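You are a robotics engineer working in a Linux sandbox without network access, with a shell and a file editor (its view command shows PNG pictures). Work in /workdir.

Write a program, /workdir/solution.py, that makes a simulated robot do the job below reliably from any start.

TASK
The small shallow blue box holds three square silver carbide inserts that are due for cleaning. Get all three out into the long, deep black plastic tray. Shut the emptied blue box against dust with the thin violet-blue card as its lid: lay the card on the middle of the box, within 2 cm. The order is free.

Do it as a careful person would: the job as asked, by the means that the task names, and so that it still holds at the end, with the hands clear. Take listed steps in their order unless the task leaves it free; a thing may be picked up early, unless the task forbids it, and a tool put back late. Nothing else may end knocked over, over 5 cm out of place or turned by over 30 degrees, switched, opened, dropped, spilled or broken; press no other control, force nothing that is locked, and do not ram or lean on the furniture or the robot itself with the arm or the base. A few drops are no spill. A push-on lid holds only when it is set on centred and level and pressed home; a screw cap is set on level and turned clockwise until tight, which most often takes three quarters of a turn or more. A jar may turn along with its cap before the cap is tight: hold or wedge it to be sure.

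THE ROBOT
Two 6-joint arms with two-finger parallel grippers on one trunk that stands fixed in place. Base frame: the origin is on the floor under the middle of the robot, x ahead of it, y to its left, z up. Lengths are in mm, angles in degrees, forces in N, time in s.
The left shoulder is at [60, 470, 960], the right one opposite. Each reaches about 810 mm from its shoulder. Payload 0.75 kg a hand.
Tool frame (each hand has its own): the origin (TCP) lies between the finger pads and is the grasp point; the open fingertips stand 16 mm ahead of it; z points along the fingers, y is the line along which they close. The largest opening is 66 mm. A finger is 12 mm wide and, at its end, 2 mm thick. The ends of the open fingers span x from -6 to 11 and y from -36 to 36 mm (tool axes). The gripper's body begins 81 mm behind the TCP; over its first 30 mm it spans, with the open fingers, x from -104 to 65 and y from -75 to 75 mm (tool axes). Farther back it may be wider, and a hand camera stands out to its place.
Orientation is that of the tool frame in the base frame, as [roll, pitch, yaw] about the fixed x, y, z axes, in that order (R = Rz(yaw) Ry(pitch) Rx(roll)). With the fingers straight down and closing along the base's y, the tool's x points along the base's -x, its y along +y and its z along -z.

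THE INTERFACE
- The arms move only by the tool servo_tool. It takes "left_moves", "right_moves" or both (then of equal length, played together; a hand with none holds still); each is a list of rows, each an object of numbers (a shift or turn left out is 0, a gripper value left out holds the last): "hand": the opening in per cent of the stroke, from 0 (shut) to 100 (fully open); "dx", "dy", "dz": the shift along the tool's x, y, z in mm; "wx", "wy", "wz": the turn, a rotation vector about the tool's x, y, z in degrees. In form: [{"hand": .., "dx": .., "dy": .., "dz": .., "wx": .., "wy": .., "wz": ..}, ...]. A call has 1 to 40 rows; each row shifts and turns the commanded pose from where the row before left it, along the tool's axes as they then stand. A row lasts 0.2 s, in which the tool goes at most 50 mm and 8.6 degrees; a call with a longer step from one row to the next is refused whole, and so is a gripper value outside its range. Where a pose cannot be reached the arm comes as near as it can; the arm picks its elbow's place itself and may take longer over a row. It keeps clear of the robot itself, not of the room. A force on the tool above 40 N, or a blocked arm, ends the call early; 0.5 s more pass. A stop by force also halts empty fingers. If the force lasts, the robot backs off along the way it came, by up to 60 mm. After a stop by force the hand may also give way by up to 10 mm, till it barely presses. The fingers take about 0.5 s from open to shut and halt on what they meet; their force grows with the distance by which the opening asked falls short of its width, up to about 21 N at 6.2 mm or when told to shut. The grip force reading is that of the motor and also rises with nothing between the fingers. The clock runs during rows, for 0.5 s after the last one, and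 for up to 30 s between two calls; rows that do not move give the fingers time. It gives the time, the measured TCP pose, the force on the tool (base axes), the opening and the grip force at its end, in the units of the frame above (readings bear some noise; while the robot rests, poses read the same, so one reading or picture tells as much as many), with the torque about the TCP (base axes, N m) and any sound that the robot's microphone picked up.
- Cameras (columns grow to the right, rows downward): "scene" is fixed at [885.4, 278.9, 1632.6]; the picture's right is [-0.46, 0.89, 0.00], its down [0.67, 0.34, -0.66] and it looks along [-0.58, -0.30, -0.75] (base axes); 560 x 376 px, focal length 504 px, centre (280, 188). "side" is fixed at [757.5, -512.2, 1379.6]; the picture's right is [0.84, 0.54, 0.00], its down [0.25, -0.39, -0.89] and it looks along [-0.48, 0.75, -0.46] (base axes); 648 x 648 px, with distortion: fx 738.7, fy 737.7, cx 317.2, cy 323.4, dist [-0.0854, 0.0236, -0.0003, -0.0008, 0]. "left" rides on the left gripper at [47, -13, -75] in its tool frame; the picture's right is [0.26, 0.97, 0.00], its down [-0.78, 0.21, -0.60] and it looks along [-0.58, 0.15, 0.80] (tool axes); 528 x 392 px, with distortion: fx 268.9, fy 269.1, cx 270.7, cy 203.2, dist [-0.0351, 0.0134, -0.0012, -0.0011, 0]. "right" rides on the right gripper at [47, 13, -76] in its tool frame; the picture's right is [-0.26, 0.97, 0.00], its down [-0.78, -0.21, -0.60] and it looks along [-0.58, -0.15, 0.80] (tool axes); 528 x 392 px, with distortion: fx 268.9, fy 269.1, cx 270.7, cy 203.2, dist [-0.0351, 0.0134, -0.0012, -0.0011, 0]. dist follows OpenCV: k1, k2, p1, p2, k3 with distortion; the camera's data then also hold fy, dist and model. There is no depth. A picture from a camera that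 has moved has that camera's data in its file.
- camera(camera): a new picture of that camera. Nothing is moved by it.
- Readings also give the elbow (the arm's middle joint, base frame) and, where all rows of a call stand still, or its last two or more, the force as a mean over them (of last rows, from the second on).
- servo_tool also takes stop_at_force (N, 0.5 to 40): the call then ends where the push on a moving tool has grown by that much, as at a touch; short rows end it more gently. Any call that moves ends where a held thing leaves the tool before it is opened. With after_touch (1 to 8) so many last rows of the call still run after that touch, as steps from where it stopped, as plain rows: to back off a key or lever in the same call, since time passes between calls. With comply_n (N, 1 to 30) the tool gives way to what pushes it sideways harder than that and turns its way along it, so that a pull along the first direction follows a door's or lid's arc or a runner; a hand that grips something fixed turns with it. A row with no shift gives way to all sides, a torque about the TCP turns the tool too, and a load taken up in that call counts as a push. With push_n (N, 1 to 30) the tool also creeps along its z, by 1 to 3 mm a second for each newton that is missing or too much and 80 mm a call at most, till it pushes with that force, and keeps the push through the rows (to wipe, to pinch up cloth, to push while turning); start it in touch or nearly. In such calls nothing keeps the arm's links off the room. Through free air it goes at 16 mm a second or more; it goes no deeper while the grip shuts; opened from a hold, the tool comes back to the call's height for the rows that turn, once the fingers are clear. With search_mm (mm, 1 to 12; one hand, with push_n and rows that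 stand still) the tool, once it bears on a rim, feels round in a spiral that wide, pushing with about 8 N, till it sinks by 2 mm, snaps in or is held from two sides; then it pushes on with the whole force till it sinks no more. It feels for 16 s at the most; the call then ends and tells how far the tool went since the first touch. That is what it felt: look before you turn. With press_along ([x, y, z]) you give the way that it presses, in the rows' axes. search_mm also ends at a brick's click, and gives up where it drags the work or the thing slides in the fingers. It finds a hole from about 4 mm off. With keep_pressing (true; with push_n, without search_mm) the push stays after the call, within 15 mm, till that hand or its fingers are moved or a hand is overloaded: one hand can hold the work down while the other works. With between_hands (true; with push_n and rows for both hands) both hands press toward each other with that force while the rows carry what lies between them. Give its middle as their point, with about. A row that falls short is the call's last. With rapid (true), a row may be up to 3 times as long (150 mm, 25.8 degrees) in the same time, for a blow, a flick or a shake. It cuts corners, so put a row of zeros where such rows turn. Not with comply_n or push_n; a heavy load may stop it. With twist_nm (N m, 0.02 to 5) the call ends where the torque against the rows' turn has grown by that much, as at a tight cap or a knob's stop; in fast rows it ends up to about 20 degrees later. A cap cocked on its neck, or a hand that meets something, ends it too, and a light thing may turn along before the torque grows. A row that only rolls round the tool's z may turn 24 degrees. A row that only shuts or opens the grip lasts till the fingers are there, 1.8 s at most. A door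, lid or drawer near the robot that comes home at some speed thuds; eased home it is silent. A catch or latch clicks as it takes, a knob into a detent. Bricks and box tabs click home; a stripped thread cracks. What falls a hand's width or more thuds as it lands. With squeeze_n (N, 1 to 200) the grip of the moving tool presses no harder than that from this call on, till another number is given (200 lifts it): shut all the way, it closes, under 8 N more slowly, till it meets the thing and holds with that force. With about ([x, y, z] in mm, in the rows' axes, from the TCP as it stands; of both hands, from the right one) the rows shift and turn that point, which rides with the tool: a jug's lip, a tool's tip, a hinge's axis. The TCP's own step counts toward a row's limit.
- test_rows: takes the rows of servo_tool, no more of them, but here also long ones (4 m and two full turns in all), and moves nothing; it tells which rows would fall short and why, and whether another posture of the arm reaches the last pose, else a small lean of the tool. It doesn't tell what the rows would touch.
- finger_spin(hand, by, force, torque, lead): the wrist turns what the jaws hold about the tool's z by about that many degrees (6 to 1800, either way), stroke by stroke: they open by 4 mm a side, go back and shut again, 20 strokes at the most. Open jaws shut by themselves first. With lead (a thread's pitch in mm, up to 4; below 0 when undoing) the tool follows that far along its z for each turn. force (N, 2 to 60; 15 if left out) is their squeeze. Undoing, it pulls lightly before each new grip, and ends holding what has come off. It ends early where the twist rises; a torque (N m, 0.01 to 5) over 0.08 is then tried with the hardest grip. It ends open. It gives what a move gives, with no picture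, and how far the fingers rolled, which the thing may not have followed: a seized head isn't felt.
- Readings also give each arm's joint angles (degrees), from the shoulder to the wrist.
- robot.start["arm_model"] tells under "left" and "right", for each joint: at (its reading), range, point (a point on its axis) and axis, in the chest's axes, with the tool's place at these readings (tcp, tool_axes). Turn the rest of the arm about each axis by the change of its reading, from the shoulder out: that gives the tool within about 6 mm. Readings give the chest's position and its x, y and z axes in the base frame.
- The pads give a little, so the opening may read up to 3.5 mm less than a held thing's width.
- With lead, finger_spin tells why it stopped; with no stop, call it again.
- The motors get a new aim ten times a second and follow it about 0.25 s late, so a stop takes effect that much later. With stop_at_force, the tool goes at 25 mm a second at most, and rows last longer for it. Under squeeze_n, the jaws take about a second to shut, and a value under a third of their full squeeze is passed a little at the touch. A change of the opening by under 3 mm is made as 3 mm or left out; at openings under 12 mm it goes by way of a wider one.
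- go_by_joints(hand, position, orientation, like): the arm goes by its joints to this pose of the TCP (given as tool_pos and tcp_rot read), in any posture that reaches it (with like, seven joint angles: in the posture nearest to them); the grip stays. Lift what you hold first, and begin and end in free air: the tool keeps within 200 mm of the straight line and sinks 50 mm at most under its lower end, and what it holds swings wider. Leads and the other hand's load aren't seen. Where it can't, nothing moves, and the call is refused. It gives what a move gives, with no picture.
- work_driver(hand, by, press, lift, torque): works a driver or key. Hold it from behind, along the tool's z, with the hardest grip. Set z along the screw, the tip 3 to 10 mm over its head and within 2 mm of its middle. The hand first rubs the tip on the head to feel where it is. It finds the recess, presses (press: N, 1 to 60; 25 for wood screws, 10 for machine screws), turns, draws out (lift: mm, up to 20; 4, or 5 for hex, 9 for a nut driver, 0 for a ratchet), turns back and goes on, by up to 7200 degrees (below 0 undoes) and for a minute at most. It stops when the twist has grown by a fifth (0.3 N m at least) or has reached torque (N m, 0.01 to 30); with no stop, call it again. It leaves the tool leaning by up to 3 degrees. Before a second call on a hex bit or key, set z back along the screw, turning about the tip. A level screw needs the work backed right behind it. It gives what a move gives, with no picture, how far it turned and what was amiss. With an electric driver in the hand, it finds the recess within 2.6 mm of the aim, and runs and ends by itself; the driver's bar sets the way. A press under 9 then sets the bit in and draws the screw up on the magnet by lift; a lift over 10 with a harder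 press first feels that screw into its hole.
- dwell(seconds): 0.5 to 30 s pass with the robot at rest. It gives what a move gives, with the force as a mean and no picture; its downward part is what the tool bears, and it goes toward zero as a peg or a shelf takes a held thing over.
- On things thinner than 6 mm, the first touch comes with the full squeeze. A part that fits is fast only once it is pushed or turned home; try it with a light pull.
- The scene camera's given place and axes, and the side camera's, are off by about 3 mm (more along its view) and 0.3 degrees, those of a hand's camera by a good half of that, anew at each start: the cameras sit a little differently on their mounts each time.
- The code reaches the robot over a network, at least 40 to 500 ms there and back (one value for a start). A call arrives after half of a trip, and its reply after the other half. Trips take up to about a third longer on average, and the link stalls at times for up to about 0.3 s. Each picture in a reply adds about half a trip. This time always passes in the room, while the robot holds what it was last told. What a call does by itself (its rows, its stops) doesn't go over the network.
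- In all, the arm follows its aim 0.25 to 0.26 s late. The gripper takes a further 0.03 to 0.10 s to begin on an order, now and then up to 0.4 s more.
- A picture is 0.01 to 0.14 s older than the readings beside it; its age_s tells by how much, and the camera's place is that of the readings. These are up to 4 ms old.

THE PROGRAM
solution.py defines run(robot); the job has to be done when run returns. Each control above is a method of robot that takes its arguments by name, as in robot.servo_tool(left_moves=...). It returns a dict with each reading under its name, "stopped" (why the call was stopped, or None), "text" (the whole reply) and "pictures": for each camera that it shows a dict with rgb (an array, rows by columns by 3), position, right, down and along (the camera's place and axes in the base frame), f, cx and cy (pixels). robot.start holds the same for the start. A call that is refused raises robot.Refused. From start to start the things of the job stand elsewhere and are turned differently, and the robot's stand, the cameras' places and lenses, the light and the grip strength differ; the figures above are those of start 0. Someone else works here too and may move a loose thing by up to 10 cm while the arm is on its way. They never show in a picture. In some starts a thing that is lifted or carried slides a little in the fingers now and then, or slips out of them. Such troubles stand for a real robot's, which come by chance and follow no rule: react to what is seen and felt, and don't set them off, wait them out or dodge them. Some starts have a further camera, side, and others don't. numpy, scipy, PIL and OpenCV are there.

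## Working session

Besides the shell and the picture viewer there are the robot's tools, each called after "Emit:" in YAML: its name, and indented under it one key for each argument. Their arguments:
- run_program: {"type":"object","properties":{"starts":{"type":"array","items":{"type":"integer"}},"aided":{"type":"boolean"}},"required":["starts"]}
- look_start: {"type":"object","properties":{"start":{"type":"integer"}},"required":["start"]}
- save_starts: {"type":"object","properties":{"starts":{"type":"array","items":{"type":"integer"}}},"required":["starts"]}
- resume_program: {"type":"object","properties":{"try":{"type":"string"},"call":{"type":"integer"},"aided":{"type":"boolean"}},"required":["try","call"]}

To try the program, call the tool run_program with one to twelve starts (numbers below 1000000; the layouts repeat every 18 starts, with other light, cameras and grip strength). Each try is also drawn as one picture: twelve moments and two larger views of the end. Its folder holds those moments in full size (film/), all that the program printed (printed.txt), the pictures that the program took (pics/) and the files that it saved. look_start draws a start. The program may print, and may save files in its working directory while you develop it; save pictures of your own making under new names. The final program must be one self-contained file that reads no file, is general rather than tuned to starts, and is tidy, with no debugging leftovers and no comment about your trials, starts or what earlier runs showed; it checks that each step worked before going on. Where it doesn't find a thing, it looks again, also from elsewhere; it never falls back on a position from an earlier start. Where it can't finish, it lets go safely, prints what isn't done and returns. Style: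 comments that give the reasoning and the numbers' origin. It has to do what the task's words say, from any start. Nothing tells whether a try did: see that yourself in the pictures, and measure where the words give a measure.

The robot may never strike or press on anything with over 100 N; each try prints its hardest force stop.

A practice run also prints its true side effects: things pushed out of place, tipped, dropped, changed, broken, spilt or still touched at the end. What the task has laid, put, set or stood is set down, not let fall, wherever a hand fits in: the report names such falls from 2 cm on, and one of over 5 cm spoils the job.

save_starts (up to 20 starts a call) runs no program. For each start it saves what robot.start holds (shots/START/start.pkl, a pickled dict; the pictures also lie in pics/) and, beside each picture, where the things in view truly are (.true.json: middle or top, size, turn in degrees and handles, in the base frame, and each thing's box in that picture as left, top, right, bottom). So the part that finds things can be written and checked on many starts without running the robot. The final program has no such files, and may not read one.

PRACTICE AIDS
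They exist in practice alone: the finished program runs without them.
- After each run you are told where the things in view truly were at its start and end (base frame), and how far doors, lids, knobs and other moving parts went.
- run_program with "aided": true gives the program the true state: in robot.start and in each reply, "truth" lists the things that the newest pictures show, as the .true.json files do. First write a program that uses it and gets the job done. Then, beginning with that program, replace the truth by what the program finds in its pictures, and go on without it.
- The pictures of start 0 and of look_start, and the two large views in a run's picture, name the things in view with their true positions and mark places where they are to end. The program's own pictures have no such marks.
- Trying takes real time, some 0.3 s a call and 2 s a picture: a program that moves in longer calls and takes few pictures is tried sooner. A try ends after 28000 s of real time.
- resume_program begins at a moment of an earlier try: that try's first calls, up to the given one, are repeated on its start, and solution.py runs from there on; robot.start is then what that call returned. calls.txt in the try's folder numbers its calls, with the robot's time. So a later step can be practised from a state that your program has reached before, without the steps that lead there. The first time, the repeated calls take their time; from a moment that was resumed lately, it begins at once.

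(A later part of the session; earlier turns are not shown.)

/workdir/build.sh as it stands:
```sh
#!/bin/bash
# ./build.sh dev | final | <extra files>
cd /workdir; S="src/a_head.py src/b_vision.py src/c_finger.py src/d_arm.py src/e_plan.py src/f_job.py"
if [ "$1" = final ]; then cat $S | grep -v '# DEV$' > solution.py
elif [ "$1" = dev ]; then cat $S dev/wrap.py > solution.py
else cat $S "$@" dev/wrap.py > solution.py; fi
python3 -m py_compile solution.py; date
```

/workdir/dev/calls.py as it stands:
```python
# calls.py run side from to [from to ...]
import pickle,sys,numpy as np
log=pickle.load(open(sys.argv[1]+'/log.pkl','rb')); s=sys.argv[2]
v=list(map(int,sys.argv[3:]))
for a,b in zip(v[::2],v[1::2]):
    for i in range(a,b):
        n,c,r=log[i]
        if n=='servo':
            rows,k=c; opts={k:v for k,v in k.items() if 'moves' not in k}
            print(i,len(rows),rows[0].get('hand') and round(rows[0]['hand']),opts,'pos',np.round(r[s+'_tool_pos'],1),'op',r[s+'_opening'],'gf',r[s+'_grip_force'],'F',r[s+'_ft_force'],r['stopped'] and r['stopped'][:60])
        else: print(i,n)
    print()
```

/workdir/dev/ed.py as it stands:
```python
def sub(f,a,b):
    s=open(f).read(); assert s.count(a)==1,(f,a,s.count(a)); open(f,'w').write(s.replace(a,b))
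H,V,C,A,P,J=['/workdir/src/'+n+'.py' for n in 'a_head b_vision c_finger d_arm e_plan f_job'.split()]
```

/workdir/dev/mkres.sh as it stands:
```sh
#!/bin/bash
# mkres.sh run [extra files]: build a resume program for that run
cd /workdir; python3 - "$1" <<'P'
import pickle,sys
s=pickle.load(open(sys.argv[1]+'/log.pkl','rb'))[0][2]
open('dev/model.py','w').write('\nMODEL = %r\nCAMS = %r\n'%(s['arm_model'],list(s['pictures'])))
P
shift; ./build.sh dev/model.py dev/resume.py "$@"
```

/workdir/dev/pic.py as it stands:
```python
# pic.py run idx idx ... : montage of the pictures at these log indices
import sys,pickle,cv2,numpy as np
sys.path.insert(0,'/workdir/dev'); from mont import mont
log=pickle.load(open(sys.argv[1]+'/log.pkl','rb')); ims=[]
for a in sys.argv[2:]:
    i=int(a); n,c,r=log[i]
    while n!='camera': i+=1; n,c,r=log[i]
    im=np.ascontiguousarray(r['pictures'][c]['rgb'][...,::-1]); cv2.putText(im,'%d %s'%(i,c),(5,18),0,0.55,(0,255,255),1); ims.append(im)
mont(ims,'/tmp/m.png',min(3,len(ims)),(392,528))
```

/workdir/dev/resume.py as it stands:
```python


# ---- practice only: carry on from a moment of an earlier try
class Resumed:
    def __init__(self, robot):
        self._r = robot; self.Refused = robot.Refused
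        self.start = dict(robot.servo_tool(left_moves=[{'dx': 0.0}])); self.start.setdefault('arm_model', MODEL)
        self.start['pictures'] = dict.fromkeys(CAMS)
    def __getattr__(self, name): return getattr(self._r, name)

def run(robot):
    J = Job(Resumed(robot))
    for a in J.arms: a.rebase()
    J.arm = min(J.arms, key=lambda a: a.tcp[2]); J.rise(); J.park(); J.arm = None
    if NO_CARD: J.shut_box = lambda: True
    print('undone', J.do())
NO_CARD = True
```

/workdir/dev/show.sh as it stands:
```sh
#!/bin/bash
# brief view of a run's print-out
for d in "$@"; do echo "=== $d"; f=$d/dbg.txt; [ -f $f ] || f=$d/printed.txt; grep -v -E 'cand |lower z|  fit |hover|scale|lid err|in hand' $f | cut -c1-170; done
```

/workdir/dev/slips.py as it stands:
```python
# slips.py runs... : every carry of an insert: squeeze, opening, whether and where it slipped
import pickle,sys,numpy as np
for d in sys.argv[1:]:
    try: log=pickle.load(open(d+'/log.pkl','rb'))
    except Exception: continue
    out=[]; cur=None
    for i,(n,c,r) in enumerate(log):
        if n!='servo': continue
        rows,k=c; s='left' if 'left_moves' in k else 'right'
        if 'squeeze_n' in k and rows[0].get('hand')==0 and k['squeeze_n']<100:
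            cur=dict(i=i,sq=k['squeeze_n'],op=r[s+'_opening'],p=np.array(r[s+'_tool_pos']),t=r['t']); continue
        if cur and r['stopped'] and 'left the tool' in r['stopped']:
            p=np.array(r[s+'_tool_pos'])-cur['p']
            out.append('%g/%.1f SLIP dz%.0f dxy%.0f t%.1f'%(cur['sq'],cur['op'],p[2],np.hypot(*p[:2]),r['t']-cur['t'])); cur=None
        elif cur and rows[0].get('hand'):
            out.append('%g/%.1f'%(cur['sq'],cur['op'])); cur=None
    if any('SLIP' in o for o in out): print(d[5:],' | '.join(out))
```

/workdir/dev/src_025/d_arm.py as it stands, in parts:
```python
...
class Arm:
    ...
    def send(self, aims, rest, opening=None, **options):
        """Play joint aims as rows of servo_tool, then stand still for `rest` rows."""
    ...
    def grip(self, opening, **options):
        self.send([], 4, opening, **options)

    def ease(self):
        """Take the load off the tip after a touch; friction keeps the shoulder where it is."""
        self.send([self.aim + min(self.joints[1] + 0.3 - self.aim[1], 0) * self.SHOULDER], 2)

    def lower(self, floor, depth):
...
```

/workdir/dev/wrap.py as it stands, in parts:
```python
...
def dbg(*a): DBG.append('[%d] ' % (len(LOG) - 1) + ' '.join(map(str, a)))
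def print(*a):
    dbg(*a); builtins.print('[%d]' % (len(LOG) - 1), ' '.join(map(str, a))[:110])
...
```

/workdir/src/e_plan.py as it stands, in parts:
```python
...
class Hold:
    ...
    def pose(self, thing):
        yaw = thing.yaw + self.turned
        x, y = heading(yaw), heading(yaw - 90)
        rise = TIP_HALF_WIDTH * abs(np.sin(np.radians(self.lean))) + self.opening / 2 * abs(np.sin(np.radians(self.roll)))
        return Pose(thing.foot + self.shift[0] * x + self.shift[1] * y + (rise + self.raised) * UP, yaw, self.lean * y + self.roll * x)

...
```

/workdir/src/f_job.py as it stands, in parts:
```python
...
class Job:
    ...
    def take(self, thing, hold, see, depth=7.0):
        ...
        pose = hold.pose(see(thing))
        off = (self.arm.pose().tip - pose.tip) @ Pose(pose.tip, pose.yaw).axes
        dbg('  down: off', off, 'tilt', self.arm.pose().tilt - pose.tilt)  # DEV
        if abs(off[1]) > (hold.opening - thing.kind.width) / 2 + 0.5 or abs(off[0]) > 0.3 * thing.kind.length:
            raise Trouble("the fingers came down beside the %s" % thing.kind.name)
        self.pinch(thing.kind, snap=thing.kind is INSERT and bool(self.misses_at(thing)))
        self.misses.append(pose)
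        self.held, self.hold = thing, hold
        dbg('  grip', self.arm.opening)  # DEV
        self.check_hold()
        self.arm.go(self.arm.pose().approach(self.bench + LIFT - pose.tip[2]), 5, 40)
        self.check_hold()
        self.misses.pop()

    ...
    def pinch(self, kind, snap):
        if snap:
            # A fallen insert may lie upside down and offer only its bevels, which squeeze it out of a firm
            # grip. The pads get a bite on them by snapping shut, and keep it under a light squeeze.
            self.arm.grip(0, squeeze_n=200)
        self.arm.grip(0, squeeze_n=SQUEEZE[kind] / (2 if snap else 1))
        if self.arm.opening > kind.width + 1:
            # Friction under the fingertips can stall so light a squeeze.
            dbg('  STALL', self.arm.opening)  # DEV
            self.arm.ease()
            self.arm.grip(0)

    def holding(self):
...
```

```bash
cd /workdir && dev/show.sh runs/028_start23 | grep -v "tray tray" | sed -n '16,60p'; dev/show.sh runs/028_start19 | grep "in tray" | tail -2; python3 dev/calls.py runs/028_start23 left 132 144 158 166 182 190 205 212; python3 dev/pic.py runs/028_start23 110 138 160 184 205 230
```

```text
[66]     in tray [insert at (562.9, 151.2, 885.0), turned 5.3] 1
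[79]     in tray [insert at (558.2, 182.8, 885.0), turned 3.0, insert at (560.7, 151.3, 885.0), turned 5.8] 2
[81] take insert at (438.4, 45.2, 884.6), turned -0.7 hold(op 23 turn 180 lean -15 roll 0 shift [-2.1  0. ] up 0 cost 1.6 short 0.0 None)
[93]   down: off [ 1.1  1.2 -1.5] tilt [0.5 0.7 0. ]
[94]   grip 13.8
[96] drop hold(op 22 turn 180 lean -20 roll -7 shift [5. 8.] up 0 cost 3.7 short 0.0 None) [566.4 118.5 884. ]
[97]    STOPPED 97 stopped in row 18 (left hand): the held thing left the tool; the commanded pose is now the measured one
[98] Trying again: a move didn't finish: stopped in row 18 (left hand): the held thing left the tool; the commanded pose is now the measured one
[105]     in tray [insert at (562.0, 186.3, 885.0), turned 3.7, insert at (564.8, 154.1, 885.0), turned 5.0, insert at (555.3, 154.2, 885.0), turned 66.1] 3
[109]     in tray [insert at (559.8, 184.4, 884.8), turned 3.5, insert at (562.5, 152.7, 884.8), turned 5.3, insert at (552.8, 152.3, 884.8), turned 61.5] 3
[113] card plan (hold(op 64 turn 180 lean 15 roll 0 shift [1.5 0. ] up 0 cost 134.0 short 16.9 tray), hold(op 61 turn 0 lean 15 roll 0 shift [1.5 0. ] up 0 cost 0.7 short
[113] slide card at (456.6, 178.4, 879.0), turned -90.7 [-22.9  -1.7   0. ] hold(op 0 turn 0 lean 0 roll 0 shift [0. 0.] up 4 cost 0.2 short 0.0 None)
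[128] card plan (hold(op 64 turn 0 lean -15 roll 0 shift [-1.5  0. ] up 0 cost 1.3 short 0.4 tray), hold(op 61 turn 180 lean -15 roll 0 shift [-1.5  0. ] up 0 cost 2.6 sh
[128] take card at (436.6, 176.0, 878.8), turned -90.6 hold(op 64 turn 0 lean -15 roll 0 shift [-1.5  0. ] up 0 cost 1.3 short 0.4 tray)
[138]   down: off [-1.6  0.4 -1.6] tilt [0.5 0.1 0. ]
[139]   STALL 57.5
[141]   grip 55.6
[142] Trying again: the card isn't in the fingers
[151]     in tray [insert at (560.3, 184.7, 884.7), turned 92.1, insert at (563.2, 152.8, 884.7), turned 5.6, insert at (553.4, 152.9, 884.7), turned 64.2] 3
[153] card plan (hold(op 64 turn 0 lean -15 roll 0 shift [-1.5  0. ] up 0 cost 1.7 short 0.7 tray), hold(op 61 turn 180 lean -15 roll 0 shift [-1.5  0. ] up 0 cost 2.6 sh
[153] take card at (435.6, 173.0, 878.7), turned -90.6 hold(op 64 turn 0 lean -15 roll 0 shift [-1.5  0. ] up 0 cost 1.7 short 0.7 tray)
[161]   down: off [-1.5  0.1 -1.5] tilt [ 0.5 -0.   0. ]
[162]   STALL 63.5
[164]   grip 57.5
[164] Trying again: the card isn't in the fingers
[173]     in tray [insert at (560.6, 184.8, 884.7), turned 4.1, insert at (563.5, 152.9, 884.7), turned 5.2, insert at (553.8, 153.0, 884.7), turned 64.7] 3
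[175] card plan (hold(op 64 turn 0 lean -15 roll 0 shift [-1.5  0. ] up 0 cost 1.6 short 0.6 tray), hold(op 61 turn 180 lean -15 roll 0 shift [-1.5  0. ] up 0 cost 2.6 sh
[175] take card at (435.5, 173.2, 878.8), turned -90.6 hold(op 64 turn 0 lean -15 roll 0 shift [-1.5  0. ] up 0 cost 1.6 short 0.6 tray)
[185]   down: off [-1.5  0.3 -1.5] tilt [0.4 0.1 0. ]
[186]   STALL 63.5
[188]   grip 63.2
[188] Trying again: the card isn't in the fingers
[197]     in tray [insert at (560.5, 185.3, 884.7), turned 3.5, insert at (563.4, 153.3, 884.7), turned 5.2, insert at (553.9, 153.4, 884.7), turned 66.1] 3
[199] card plan (hold(op 64 turn 0 lean -15 roll 0 shift [-1.5  0. ] up 0 cost 2.8 short 1.3 tray), hold(op 61 turn 180 lean -15 roll 0 shift [-1.5  0. ] up 0 cost 2.6 sh
[199] take card at (435.4, 173.2, 878.8), turned -90.6 hold(op 64 turn 0 lean -15 roll 0 shift [-1.5  0. ] up 0 cost 2.8 short 1.3 tray)
[213]   down: off [-0.2  1.6 -1.9] tilt [ 0.9  0.7 -0. ]
[214]   grip 54.8
[215] route [array([434.2,  97. , 911.7]), array([432.1,  26.6, 911.7])] hold(op 61 turn 180 lean -15 roll 0 shift [-1.5  0. ] up 0 cost 2.5 short 0.0 None)
[220]     box below box at (432.1, 38.1, 880.7), turned -79.3 0.11
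[238]     at box card at (434.9, 30.2, 899.4), turned -91.0 0.93/0.91 [3.1 1.8 0. ]
[238] lid card at (434.9, 30.2, 899.4), turned -91.0 box at (440.1, 28.1, 880.7), turned -92.3 0.03
[239] The inserts lie in the tray and the card lies on the box.
[108]     in tray [insert at (462.0, 68.1, 887.1), turned -0.7, insert at (466.1, 36.2, 887.1), turned -0.9, insert at (461.8, 108.5, 887.1), turned -2.6] 3
[112]     in tray [insert at (464.9, 35.5, 887.2), turned -1.4, insert at (461.0, 67.4, 887.2), turned -1.9, insert at (461.0, 107.6, 887.2), turned -3.5] 3
132 4 97 {} pos [435.4 176.3 902.8] op 65.6 gf 0.0 F [18.3, -18.3, -1.6] None
133 camera
134 3 None {} pos [436.  177.5 897.9] op 65.3 gf 0.0 F [-1.8, -0.5, 10.2] None
135 3 None {} pos [436.  177.5 897.9] op 65.3 gf 0.0 F [-5.4, 3.5, 10.5] None
136 3 None {} pos [436.1 177.5 897.8] op 65.3 gf 0.1 F [6.0, -8.0, 16.1] None
137 3 None {} pos [436.  177.5 897.8] op 65.3 gf 0.0 F [-7.1, 5.5, 11.8] None
138 camera
139 4 0.0 {'squeeze_n': 8.0} pos [436.5 177.7 897.6] op 57.5 gf 7.0 F [9.3, -9.3, 19.6] None
140 3 None {} pos [436.1 177.7 897.6] op 55.9 gf 6.9 F [11.9, -11.3, 16.7] None
141 4 0.0 {} pos [435.8 177.7 897.8] op 55.6 gf 6.6 F [8.9, -8.0, 15.8] None
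142 7 None {} pos [435.7 173.  927.5] op 38.6 gf 0.0 F [4.8, -3.7, -5.7] None
143 4 92 {} pos [435.8 172.5 928.2] op 60.5 gf 0.0 F [6.9, -5.2, -5.0] None

158 camera
159 3 None {} pos [434.8 174.3 897.7] op 65.6 gf 0.0 F [-0.2, -1.5, 14.7] None
160 3 None {} pos [434.8 174.3 897.7] op 65.6 gf 0.0 F [8.4, -8.8, 19.1] None
161 camera
162 4 0.0 {'squeeze_n': 8.0} pos [434.5 174.3 897.7] op 63.5 gf 6.9 F [4.4, -6.8, 18.3] None
163 3 None {} pos [434.6 174.4 897.8] op 59.7 gf 6.0 F [0.8, -3.0, 11.6] None
164 4 0.0 {} pos [434.6 174.4 897.8] op 57.5 gf 6.3 F [4.4, -5.5, 12.4] None
165 4 98 {} pos [435.7 174.3 898.1] op 63.7 gf 0.0 F [2.4, 0.5, 0.5] None

182 3 None {} pos [434.5 174.5 897.8] op 63.7 gf 0.1 F [2.3, -4.4, 13.5] None
183 3 None {} pos [434.5 174.5 897.7] op 63.7 gf 0.0 F [-3.9, 2.7, 13.0] None
184 3 None {} pos [434.5 174.5 897.7] op 63.7 gf 0.1 F [-12.9, 11.3, 11.5] None
185 camera
186 4 0.0 {'squeeze_n': 8.0} pos [434.5 174.4 897.7] op 63.5 gf 7.1 F [0.3, -2.1, 18.6] None
187 3 None {} pos [434.5 174.5 897.7] op 63.5 gf 6.9 F [5.3, -7.2, 15.1] None
188 4 0.0 {} pos [434.4 174.5 897.8] op 63.2 gf 6.5 F [4.4, -6.0, 14.7] None
189 4 100 {} pos [434.8 174.4 898. ] op 65.6 gf 0.0 F [1.2, -0.6, 0.6] None

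205 3 97 {} pos [437.  171.  904.3] op 65.9 gf 0.1 F [-0.6, 1.5, -7.5] None
206 3 97 {} pos [434.3 173.9 900. ] op 65.9 gf 0.0 F [15.8, -13.8, -2.0] None
207 3 97 {} pos [433.1 173.3 903.3] op 65.9 gf 0.1 F [2.2, -2.1, -6.3] None
208 camera
209 3 None {} pos [432.9 173.2 898. ] op 65.6 gf 0.1 F [-15.9, 15.2, 4.1] None
210 3 None {} pos [433.  173.1 897.9] op 65.6 gf 0.0 F [-3.0, 3.5, 10.6] None
211 3 None {} pos [433.2 173.  898. ] op 65.3 gf 0.1 F [-15.9, 15.3, 9.7] None
```

View /tmp/m.png

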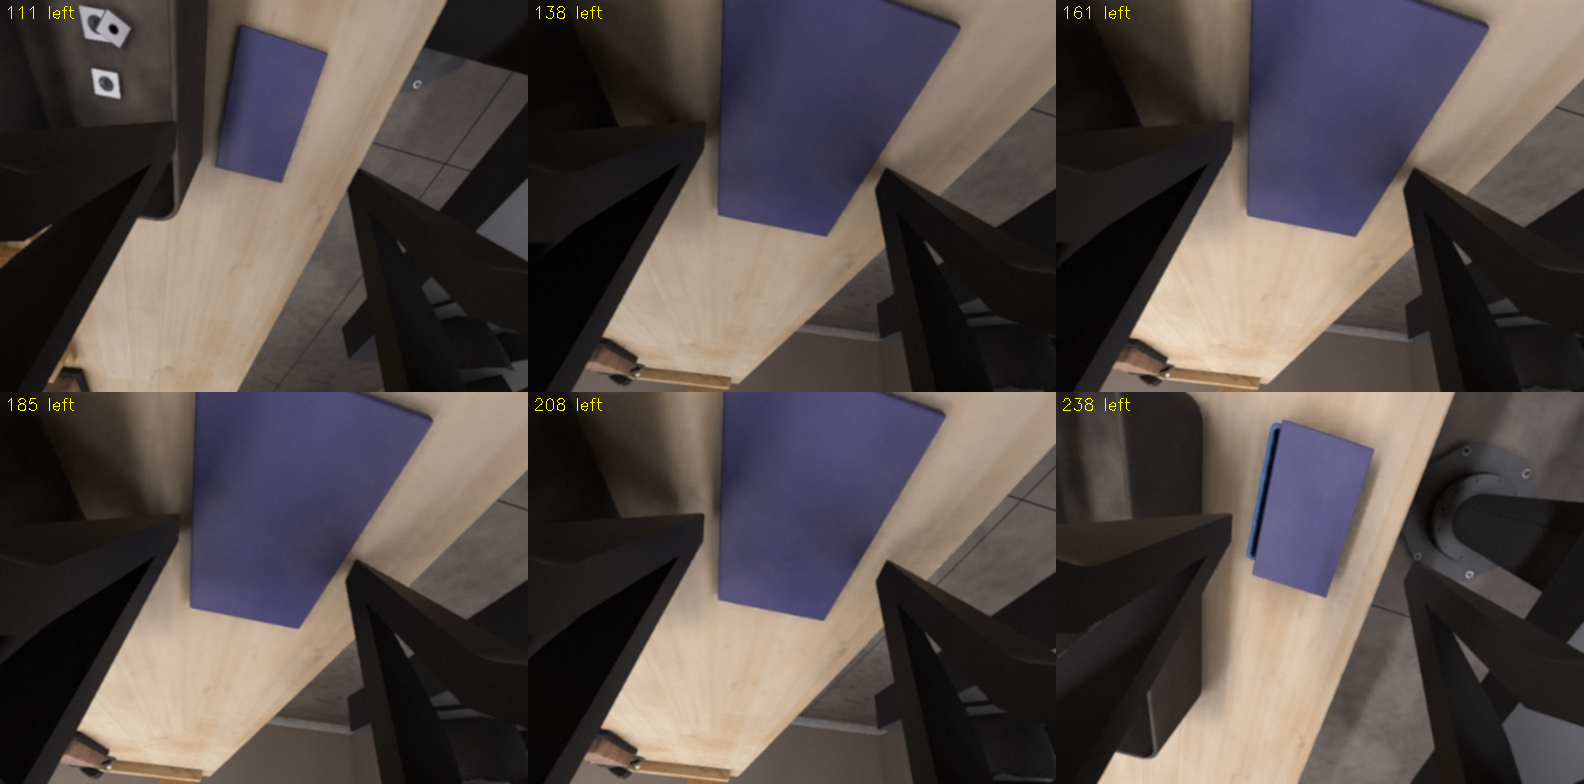

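```bash
cd /workdir && python3 - <<'E'
import sys; sys.path.insert(0,'dev')
from ed import *
sub(A,'''    def ease(self):
        """Take the load off the tip after a touch; friction keeps the shoulder where it is."""
        self.send([self.aim + min(self.joints[1] + 0.3 - self.aim[1], 0) * self.SHOULDER], 2)
''','''    def ease(self, lead=0.3, rest=2):
        """Take load off the tip after a touch. Between its two leads, friction keeps the shoulder where it is."""
        self.send([self.aim + min(self.joints[1] + lead - self.aim[1], 0) * self.SHOULDER], rest)
''')
sub(J,'''        if self.arm.opening > kind.width + 1:
            # Friction under the fingertips can stall so light a squeeze.
            dbg('  STALL', self.arm.opening)  # DEV
            self.arm.ease()
            self.arm.grip(0)
''','''        # Friction under the fingertips can stall so light a squeeze: then they are eased, bit by bit.
        for lead in (-0.2, -0.8, -1.3, -1.7):
            if self.arm.opening > kind.width:
                dbg('  STALL', self.arm.opening, self.arm.pose().tip)  # DEV
                self.arm.ease(lead, 5)
''')
sub(J,"dbg('  grip', self.arm.opening)","dbg('  grip', self.arm.opening, self.arm.pose().tip)")
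E
sed -i 's/^NO_CARD = True/NO_CARD = False/' dev/resume.py; dev/mkres.sh runs/028_start23
```

```text
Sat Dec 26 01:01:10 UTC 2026
```

Emit:
resume_program:
  try: "028_start23"
  call: 153

```text
start 23: the program ran to its end; ended at 317 s after 61 calls; force stops 0; side effects: none; picture: runs/029_start23/film.png
truly, at the start (base frame, mm): carbide insert middle [440.0, 6.0, 885.0], turned -90.0 degrees; green wet grinder trough middle [562.0, 111.0, 914.0], turned -176.0 degrees; carbide insert middle [445.0, 45.0, 885.0], turned -90.0 degrees; carbide insert middle [440.0, 30.0, 885.0], turned -90.0 degrees; diamond hone card middle [457.0, 178.0, 882.0], turned -90.0 degrees; insert tray middle [440.0, 30.0, 888.0], turned -90.0 degrees; beech blank middle [474.0, -230.0, 900.0], turned -85.0 degrees; wax tin lid middle [604.0, -250.0, 916.0], turned -90.0 degrees; wax tin middle [604.0, -250.0, 899.0], turned -90.0 degrees; polishing block middle [684.0, 140.0, 896.0], turned -5.0 degrees
truly, at the end (base frame, mm): carbide insert middle [559.0, 183.0, 885.0], turned -86.0 degrees; green wet grinder trough middle [558.0, 111.0, 914.0], turned -175.0 degrees; carbide insert middle [552.0, 151.0, 887.0], turned -117.0 degrees; carbide insert middle [562.0, 152.0, 885.0], turned -84.0 degrees; diamond hone card middle [435.0, 31.0, 898.0], turned 90.0 degrees; insert tray middle [438.0, 28.0, 888.0], turned -90.0 degrees; beech blank middle [474.0, -230.0, 900.0], turned -85.0 degrees; wax tin lid middle [604.0, -250.0, 916.0], turned -90.0 degrees
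[61] undone []
```

```bash
cd /workdir && dev/show.sh runs/029_start23 | grep -v "tray" ; grep -E "lid err|in hand" runs/029_start23/dbg.txt | cut -c1-200; ./build.sh dev
```

```text
=== runs/029_start23
[6] survey box at (432.0, 32.0, 880.0), turned -91.5 0.62
[6] survey card at (435.6, 176.4, 880.0), turned -90.0 0.72
[33]   down: off [-1.1  0.3 -1.5] tilt [0.5 0.1 0. ]
[34]   STALL 64.8 [434.6 175.5 881.6]
[35]   STALL 59.1 [434.6 175.5 881.7]
[36]   grip 53.7 [434.1 175.5 881.8]
[37] route [array([433.1,  97.8, 911.4]), array([431.8,  26.3, 911.4])] hold(op 61 turn 180 lean -15 roll 0 shift [-1.5  0. ] up 0 cost 2.4 short 0.0 None)
[42]     box below box at (429.8, 35.8, 880.4), turned -80.7 0.15
[60]     at box card at (434.3, 30.5, 900.2), turned -91.4 0.89/0.86 [4.  2.3 0. ]
[60] lid card at (434.3, 30.5, 900.2), turned -91.4 box at (437.8, 27.8, 880.4), turned -92.2 0.01
[61] undone []
[43]     in hand card at (431.2, 30.4, 907.0), turned 89.0 1.0 vs card at (431.1, 29.4, 908.5), turned 89.3 [-0.6 -0.2  0. ]
[48]   lid err [-1.   0.9 11.2] [-15.6  -0.    0. ]
[49]     in hand card at (430.9, 28.7, 907.7), turned 89.4 1.0 vs card at (430.8, 27.8, 909.2), turned 89.6 [-0.6 -0.2  0. ]
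[50]   lid err [0.7 1.1 5.9] [-15.6  -0.1   0. ]
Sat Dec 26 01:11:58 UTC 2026
```

Emit:
run_program:
  starts: [21,24,25,27,28,30]

```text
start 21: the program ran to its end; ended at 464 s after 321 calls; force stops 0; side effects: none; picture: runs/030_start21/film.png
truly, at the start (base frame, mm): carbide insert middle [390.0, -44.0, 885.0], turned -90.0 degrees; green wet grinder trough middle [518.0, -24.0, 914.0], turned 179.0 degrees; carbide insert middle [395.0, -5.0, 885.0], turned -90.0 degrees; carbide insert middle [390.0, -20.0, 885.0], turned -90.0 degrees; diamond hone card middle [455.0, 177.0, 882.0], turned -90.0 degrees; insert tray middle [390.0, -20.0, 888.0], turned -90.0 degrees; beech blank middle [424.0, -280.0, 900.0], turned -85.0 degrees; wax tin lid middle [554.0, -300.0, 916.0], turned -90.0 degrees; wax tin middle [554.0, -300.0, 899.0], turned -90.0 degrees; polishing block middle [634.0, 90.0, 896.0], turned -5.0 degrees; sanding block middle [634.0, -200.0, 895.0], turned -5.0 degrees
truly, at the end (base frame, mm): carbide insert middle [525.0, -35.0, 885.0], turned 86.0 degrees; green wet grinder trough middle [514.0, -24.0, 914.0], turned 178.0 degrees; carbide insert middle [479.0, 36.0, 885.0], turned -144.0 degrees; carbide insert middle [519.0, -95.0, 885.0], turned 87.0 degrees; diamond hone card middle [380.0, -42.0, 898.0], turned -103.0 degrees; insert tray middle [381.0, -40.0, 888.0], turned -102.0 degrees; beech blank middle [424.0, -280.0, 900.0], turned -85.0 degrees; wax tin lid middle [554.0, -300.0, 916.0], turned -90.0 degrees; wax tin middle [554.0, -300.0, 899.0], turned -90.0 degrees; wooden mallet middle [544.0, -460.0, 910.0], turned 2.0 degrees
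[28]    SOUND 28 ['heard: thud']
[29] Trying again: a move didn't finish: stopped in row 14 (right hand): the held thing left the tool; the commande
[103] Trying again: a move didn't finish: stopped in row 28 (right hand): the held thing left the tool; the commande
[225] Trying again: a move didn't finish: stopped in row 6 (left hand): the held thing left the tool; the commanded 
[321] The inserts lie in the tray and the card lies on the box.

start 24: the program ran to its end; ended at 272 s after 177 calls; force stops 0; side effects: none; picture: runs/030_start24/film.png
truly, at the start (base frame, mm): carbide insert middle [390.0, -44.0, 885.0], turned -90.0 degrees; green wet grinder trough middle [510.0, -20.0, 914.0], turned 0.0 degrees; carbide insert middle [395.0, -5.0, 885.0], turned -90.0 degrees; carbide insert middle [390.0, -20.0, 885.0], turned -90.0 degrees; diamond hone card middle [515.0, 173.0, 882.0], turned -90.0 degrees; insert tray middle [390.0, -20.0, 888.0], turned -90.0 degrees; beech blank middle [424.0, -280.0, 900.0], turned -85.0 degrees; wax tin lid middle [554.0, -300.0, 916.0], turned -90.0 degrees; polishing block middle [634.0, 90.0, 896.0], turned -5.0 degrees; wax tin middle [554.0, -300.0, 899.0], turned -90.0 degrees; worn carbide insert middle [629.0, 420.0, 954.0], turned -108.0 degrees; sanding block middle [634.0, -200.0, 895.0], turned -5.0 degrees
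truly, at the end (base frame, mm): carbide insert middle [511.0, -100.0, 885.0], turned -92.0 degrees; green wet grinder trough middle [501.0, -19.0, 914.0], turned 0.0 degrees; carbide insert middle [512.0, -11.0, 885.0], turned -3.0 degrees; carbide insert middle [509.0, -40.0, 885.0], turned -92.0 degrees; diamond hone card middle [383.0, -26.0, 898.0], turned -90.0 degrees; insert tray middle [381.0, -26.0, 888.0], turned -90.0 degrees; beech blank middle [424.0, -280.0, 900.0], turned -85.0 degrees; wax tin lid middle [554.0, -300.0, 916.0], turned -90.0 degrees; wax tin middle [554.0, -300.0, 899.0], turned -90.0 degrees; worn carbide insert middle [629.0, 420.0, 954.0], turned -108.0 degrees; helical cutterhead middle [629.0, 430.0, 923.0], turned -90.0 degrees; wooden mallet middle [544.0, -460.0, 910.0], turned 2.0 degrees
[177] The inserts lie in the tray and the card lies on the box.

start 25: the program ran to its end; ended at 373 s after 218 calls; force stops 0; side effects: none; picture: runs/030_start25/film.png
truly, at the start (base frame, mm): carbide insert middle [340.0, -94.0, 885.0], turned -90.0 degrees; green wet grinder trough middle [460.0, -70.0, 914.0], turned 0.0 degrees; carbide insert middle [345.0, -55.0, 885.0], turned -90.0 degrees; carbide insert middle [340.0, -70.0, 885.0], turned -90.0 degrees; diamond hone card middle [369.0, 154.0, 882.0], turned -90.0 degrees; insert tray middle [340.0, -70.0, 888.0], turned -90.0 degrees; beech blank middle [374.0, -330.0, 900.0], turned -85.0 degrees; wax tin lid middle [504.0, -350.0, 916.0], turned -90.0 degrees; wax tin middle [504.0, -350.0, 899.0], turned -90.0 degrees; sanding block middle [584.0, -250.0, 895.0], turned -5.0 degrees; polishing block middle [584.0, 40.0, 896.0], turned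 -5.0 degrees; walnut panel middle [609.0, -90.0, 889.0], turned -90.0 degrees; beeswax puck middle [614.0, -370.0, 891.0], turned -90.0 degrees; worn carbide insert middle [579.0, 370.0, 954.0], turned -108.0 degrees
truly, at the end (base frame, mm): green wet grinder trough middle [466.0, -70.0, 914.0], turned 1.0 degrees; diamond hone card middle [331.0, -70.0, 898.0], turned -89.0 degrees; insert tray middle [331.0, -72.0, 888.0], turned -90.0 degrees; beech blank middle [374.0, -330.0, 900.0], turned -85.0 degrees; wax tin lid middle [504.0, -350.0, 916.0], turned -90.0 degrees; wax tin middle [504.0, -350.0, 899.0], turned -90.0 degrees; worn carbide insert middle [579.0, 370.0, 954.0], turned -108.0 degrees; helical cutterhead middle [579.0, 380.0, 923.0], turned -90.0 degrees; wooden mallet middle [494.0, -510.0, 910.0], turned 2.0 degrees; cutterhead cradle middle [579.0, 370.0, 903.0], turned -90.0 degrees; sanding block middle [584.0, -250.0, 895.0], turned -5.0 degrees; beeswax puck middle [614.0, -370.0, 891.0], turned -90.0 degrees
[61] Trying again: a move didn't finish: stopped in row 9 (right hand): the held thing left the tool; the commanded
[161] Trying again: a move didn't finish: stopped in row 9 (left hand): the held thing left the tool; the commanded 
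[218] Not done: only 2 of the 3 inserts were seen in the tray

start 27: the program ran to its end; ended at 577 s after 385 calls; force stops 0; side effects: none; picture: runs/030_start27/film.png
truly, at the start (base frame, mm): carbide insert middle [390.0, 6.0, 885.0], turned -90.0 degrees; green wet grinder trough middle [510.0, 30.0, 914.0], turned 0.0 degrees; carbide insert middle [395.0, 45.0, 885.0], turned -90.0 degrees; carbide insert middle [390.0, 30.0, 885.0], turned -90.0 degrees; diamond hone card middle [481.0, 255.0, 882.0], turned -90.0 degrees; insert tray middle [390.0, 30.0, 888.0], turned -90.0 degrees; beech blank middle [424.0, -230.0, 900.0], turned -85.0 degrees; wax tin lid middle [554.0, -250.0, 916.0], turned -90.0 degrees; polishing block middle [634.0, 140.0, 896.0], turned -5.0 degrees; wax tin middle [554.0, -250.0, 899.0], turned -90.0 degrees; sanding block middle [634.0, -150.0, 895.0], turned -5.0 degrees
truly, at the end (base frame, mm): carbide insert middle [513.0, 82.0, 885.0], turned -87.0 degrees; green wet grinder trough middle [505.0, 29.0, 914.0], turned 1.0 degrees; carbide insert middle [513.0, 47.0, 885.0], turned -178.0 degrees; carbide insert middle [544.0, 92.0, 885.0], turned -24.0 degrees; diamond hone card middle [391.0, 26.0, 898.0], turned -90.0 degrees; insert tray middle [391.0, 28.0, 888.0], turned -90.0 degrees; beech blank middle [424.0, -230.0, 900.0], turned -85.0 degrees; wax tin lid middle [554.0, -250.0, 916.0], turned -90.0 degrees; wax tin middle [554.0, -250.0, 899.0], turned -90.0 degrees; worn carbide insert middle [629.0, 470.0, 954.0], turned -108.0 degrees; insert screw middle [629.0, 470.0, 951.0], turned -90.0 degrees; wooden mallet middle [544.0, -410.0, 910.0], turned 2.0 degrees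; helical cutterhead middle [629.0, 480.0, 923.0], turned -90.0 degrees
[24] Trying again: a move didn't finish: stopped in row 5 (left hand): the held thing left the tool; the commanded 
[82] Trying again: a move didn't finish: stopped in row 8 (left hand): the held thing left the tool; the commanded 
[111] Trying again: a move didn't finish: stopped in row 4 (left hand): the held thing left the tool; the commanded 
[151] Trying again: a move didn't finish: stopped in row 4 (left hand): the held thing left the tool; the commanded 
[200] Trying again: the hand camera can't make out the tray
[310] Trying again: a move didn't finish: stopped in row 8 (left hand): the held thing left the tool; the commanded 
[385] The inserts lie in the tray and the card lies on the box.

start 28: the program ran to its end; ended at 267 s after 174 calls; force stops 0; side effects: none; picture: runs/030_start28/film.png
truly, at the start (base frame, mm): carbide insert middle [390.0, -44.0, 885.0], turned -90.0 degrees; green wet grinder trough middle [510.0, -20.0, 914.0], turned 0.0 degrees; carbide insert middle [395.0, -5.0, 885.0], turned -90.0 degrees; carbide insert middle [390.0, -20.0, 885.0], turned -90.0 degrees; diamond hone card middle [382.0, 107.0, 882.0], turned -90.0 degrees; insert tray middle [390.0, -20.0, 888.0], turned -90.0 degrees; beech blank middle [424.0, -280.0, 900.0], turned -85.0 degrees; wax tin lid middle [554.0, -300.0, 916.0], turned -90.0 degrees; wax tin middle [554.0, -300.0, 899.0], turned -90.0 degrees; polishing block middle [634.0, 90.0, 896.0], turned -5.0 degrees; sanding block middle [634.0, -200.0, 895.0], turned -5.0 degrees
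truly, at the end (base frame, mm): carbide insert middle [512.0, -94.0, 885.0], turned -91.0 degrees; green wet grinder trough middle [507.0, -21.0, 914.0], turned 0.0 degrees; carbide insert middle [513.0, -24.0, 885.0], turned -1.0 degrees; carbide insert middle [523.0, -51.0, 885.0], turned -91.0 degrees; diamond hone card middle [389.0, -19.0, 898.0], turned -90.0 degrees; insert tray middle [392.0, -21.0, 888.0], turned -90.0 degrees; beech blank middle [424.0, -280.0, 900.0], turned -85.0 degrees; wax tin lid middle [554.0, -300.0, 916.0], turned -90.0 degrees; wax tin middle [554.0, -300.0, 899.0], turned -90.0 degrees; helical cutterhead middle [629.0, 430.0, 923.0], turned -90.0 degrees; wooden mallet middle [544.0, -460.0, 910.0], turned 2.0 degrees; cutterhead cradle middle [629.0, 420.0, 903.0], turned -90.0 degrees
[174] The inserts lie in the tray and the card lies on the box.

start 30: the program ran to its end; ended at 383 s after 219 calls; force stops 0; side effects: none; picture: runs/030_start30/film.png
truly, at the start (base frame, mm): carbide insert middle [390.0, -94.0, 885.0], turned -90.0 degrees; green wet grinder trough middle [510.0, -70.0, 914.0], turned 0.0 degrees; carbide insert middle [395.0, -55.0, 885.0], turned -90.0 degrees; carbide insert middle [390.0, -70.0, 885.0], turned -90.0 degrees; diamond hone card middle [537.0, 118.0, 882.0], turned -90.0 degrees; insert tray middle [390.0, -70.0, 888.0], turned -90.0 degrees; beech blank middle [424.0, -330.0, 900.0], turned -85.0 degrees; wax tin lid middle [554.0, -350.0, 916.0], turned -90.0 degrees; wax tin middle [554.0, -350.0, 899.0], turned -90.0 degrees; sanding block middle [634.0, -250.0, 895.0], turned -5.0 degrees; polishing block middle [634.0, 40.0, 896.0], turned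 -5.0 degrees
truly, at the end (base frame, mm): carbide insert middle [499.0, -146.0, 885.0], turned -76.0 degrees; green wet grinder trough middle [507.0, -70.0, 914.0], turned 0.0 degrees; carbide insert middle [512.0, -74.0, 885.0], turned 180.0 degrees; carbide insert middle [515.0, -106.0, 885.0], turned -91.0 degrees; diamond hone card middle [393.0, -66.0, 898.0], turned -90.0 degrees; insert tray middle [394.0, -66.0, 888.0], turned -90.0 degrees; beech blank middle [424.0, -330.0, 900.0], turned -85.0 degrees; wax tin lid middle [554.0, -350.0, 916.0], turned -90.0 degrees; wax tin middle [554.0, -350.0, 899.0], turned -90.0 degrees; helical cutterhead middle [629.0, 380.0, 923.0], turned -90.0 degrees; wooden mallet middle [544.0, -510.0, 910.0], turned 2.0 degrees
[28] Trying again: a move didn't finish: stopped in row 4 (right hand): the held thing left the tool; the commanded
[85] Trying again: the insert isn't in the fingers
[113] Trying again: a move didn't finish: stopped in row 6 (right hand): the held thing left the tool; the commanded
[219] The inserts lie in the tray and the card lies on the box.
```

```bash
cd /workdir && python3 dev/slips.py runs/030*; dev/show.sh runs/030_start25 | grep -v "tray tray" | cut -c1-200 | head -60; python3 - <<'E'
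import pickle
log=pickle.load(open('runs/030_start25/log.pkl','rb'))
print([i for i,l in enumerate(log) if l[0]=='camera'])
E
```

```text
030_start21 12/14.0 SLIP dz85 dxy69 t8.8 | 12/14.0 | 12/14.0 SLIP dz86 dxy135 t11.7 | 12/14.2 | 8/53.6 SLIP dz30 dxy173 t8.8 | 8/53.6
030_start25 12/14.0 | 12/14.4 SLIP dz87 dxy146 t7.5 | 12/14.0 | 8/53.6 SLIP dz26 dxy98 t5.2 | 8/59.0
030_start27 12/14.1 SLIP dz79 dxy11 t4.1 | 12/14.1 | 12/14.4 SLIP dz84 dxy121 t7.4 | 12/14.1 SLIP dz86 dxy60 t7.9 | 12/14.1 SLIP dz25 dxy1 t1.9 | 6/13.8 | 8/58.6 SLIP dz29 dxy205 t11.7 | 8/55.4
030_start30 12/14.3 SLIP dz11 dxy139 t14.1 | 12/14.3 | 12/0.0 | 12/13.9 SLIP dz88 dxy39 t7.0 | 12/13.9 | 8/53.4
=== runs/030_start25
[4] survey tray at (453.6, -68.4, 880.0), turned -91.5 0.89
[4] survey box at (338.0, -66.0, 880.0), turned -93.0 0.65
[4] survey card at (365.4, 158.4, 880.0), turned -91.5 0.6
[8]     in tray [] 0
[10] take insert at (340.0, -99.9, 881.6), turned 85.2 hold(op 23 turn 180 lean 0 roll 0 shift [0. 0.] up 0 cost 1.8 short 0.0 None)
[25]   down: off [ 0.4  1.1 -0.4] tilt [ 0.1  0.2 -0. ]
[26]   grip 14.0 [342.7 -94.7 882.5]
[28] drop hold(op 22 turn 0 lean 0 roll 0 shift [55.  0.] up 0 cost 0.3 short 0.0 None) [ 459.2 -132.3  877.6]
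[30]     in tray [] 0
[42]     in tray [insert at (462.1, -126.8, 882.5), turned 84.2] 1
[44] take insert at (338.6, -71.9, 881.2), turned 84.7 hold(op 23 turn 180 lean 10 roll 0 shift [1.4 0. ] up 0 cost 2.1 short 0.0 None)
[56]   down: off [1.5 0.6 0.3] tilt [-0.9  1.   0. ]
[57]   grip 14.4 [340.9 -74.2 884.8]
[59] drop hold(op 22 turn 0 lean 5 roll 0 shift [90.  0.] up 0 cost 1.2 short 0.0 None) [ 464.1 -161.5  878.9]
[60]    STOPPED 60 stopped in row 9 (right hand): the held thing left the tool; the commanded pose is now the measured one
[61] Trying again: a move didn't finish: stopped in row 9 (right hand): the held thing left the tool; the commanded pose is now the measured one
[67]     in tray [insert at (457.8, -128.3, 882.4), turned 0.3] 1
[71]     in tray [insert at (461.3, -131.0, 882.2), turned 0.2] 1
[73]     in tray [insert at (462.3, -130.9, 882.2), turned 0.6] 1
[75]     in tray [insert at (451.8, -127.5, 882.2), turned 2.5] 1
[75] take insert at (341.2, -58.9, 882.2), turned 85.0 hold(op 23 turn 90 lean 0 roll 0 shift [0. 0.] up 0 cost 0.8 short 0.0 None)
[86]   down: off [ 0.2  0.2 -0.1] tilt [-0.2  0.6  0. ]
[87]   grip 14.0 [343.6 -54.1 882.4]
[89] drop hold(op 22 turn 0 lean 0 roll 0 shift [90.  0.] up 0 cost 1.9 short 0.0 None) [ 456.3 -165.1  878.2]
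[91]     in tray [] 1
[104]     in tray [insert at (461.2, -160.8, 882.6), turned 85.4, insert at (469.7, -126.5, 882.6), turned 0.0] 2
[108]     in tray [insert at (459.6, -162.7, 882.2), turned 85.9, insert at (468.0, -128.4, 882.2), turned -0.0] 2
[110]     in tray [insert at (459.5, -162.1, 882.2), turned 85.0, insert at (467.8, -127.9, 882.2), turned 0.4] 2
[112]     in tray [insert at (449.2, -156.7, 882.2), turned -3.2, insert at (457.3, -124.6, 882.2), turned 0.8] 2
[114]     in tray [insert at (455.0, -160.5, 882.2), turned 85.2, insert at (463.3, -127.1, 882.2), turned 0.5] 2
[140]     in tray [insert at (471.5, -121.2, 885.1), turned 4.1] 2
[142] card plan (hold(op 64 turn 0 lean 15 roll 0 shift [1.5 0. ] up 0 cost 0.8 short 0.0 None), hold(op 61 turn 0 lean 15 roll 0 shift [1.5 0. ] up 0 cost 1.5 short 0.0 
[142] take card at (365.4, 157.0, 879.9), turned -87.8 hold(op 64 turn 0 lean 15 roll 0 shift [1.5 0. ] up 0 cost 0.8 short 0.0 None)
[157]   down: off [ 0.8 -0.4 -1.2] tilt [0.1 0.6 0. ]
[158]   grip 53.6 [374.6 154.  885.4]
[159] route [array([354.1,  59.2, 912.1]), array([334.9, -69.3, 912.1])] hold(op 61 turn 0 lean 15 roll 0 shift [1.5 0. ] up 0 cost 1.5 short 0.0 None)
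[160]    STOPPED 160 stopped in row 9 (left hand): the held thing left the tool; the commanded pose is now the measured one
[161] Trying again: a move didn't finish: stopped in row 9 (left hand): the held thing left the tool; the commanded pose is now the measured one
[172]     in tray [] 2
[174] card plan (hold(op 64 turn 0 lean 15 roll 0 shift [1.5 0. ] up 0 cost 0.8 short 0.0 None), hold(op 61 turn 0 lean 15 roll 0 shift [1.5 0. ] up 0 cost 1.7 short 0.0 
[174] take card at (352.8, 74.0, 881.0), turned -90.0 hold(op 64 turn 0 lean 15 roll 0 shift [1.5 0. ] up 0 cost 0.8 short 0.0 None)
[189]   down: off [-0.8 -0.3 -1.1] tilt [0.1 0.6 0. ]
[190]   STALL 59.0 [361.   72.6 885.5]
[191]   grip 53.6 [361.1  72.8 885.6]
[192] route [array([348. ,  34.4, 912.4]), array([335. , -69.9, 912.4])] hold(op 61 turn 0 lean 15 roll 0 shift [1.5 0. ] up 0 cost 1.7 short 0.0 None)
[197]     box below box at (421.0, -78.4, 881.4), turned -86.6 -0.02
[217]     at box card at (332.5, -68.5, 897.2), turned -94.2 0.87/0.82 [-0.2  0.2  0. ]
[217] lid card at (332.5, -68.5, 897.2), turned -94.2 box at (333.0, -68.4, 881.4), turned -94.1 -0.02
[218] Not done: only 2 of the 3 inserts were seen in the tray
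[3, 4, 6, 8, 10, 15, 18, 20, 25, 30, 42, 44, 47, 50, 56, 65, 67, 69, 71, 73, 75, 78, 81, 86, 91, 104, 106, 108, 110, 112, 114, 116, 118, 120, 122, 124, 126, 128, 130, 132, 135, 137, 140, 142, 145, 148, 152, 157, 166, 168, 170, 172, 174, 177, 180, 184, 189, 195, 196, 197, 198, 202, 217]
```

View /workdir/runs/030_start25/film.png

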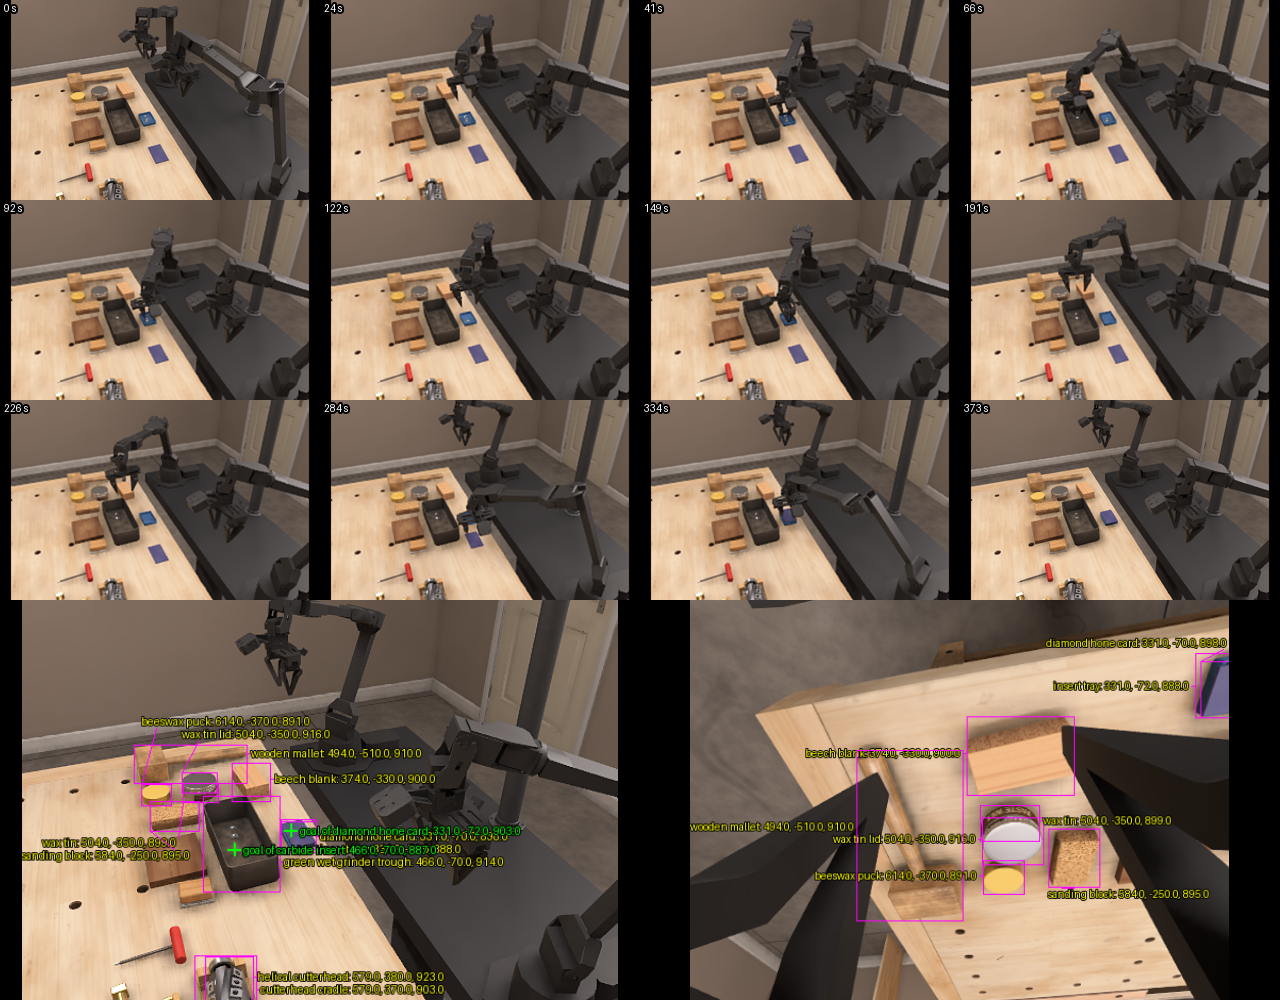

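```bash
cd /workdir && python3 dev/pic.py runs/030_start25 42 67 71 73 108 110 112 140 172
```

```text
(no output)
```

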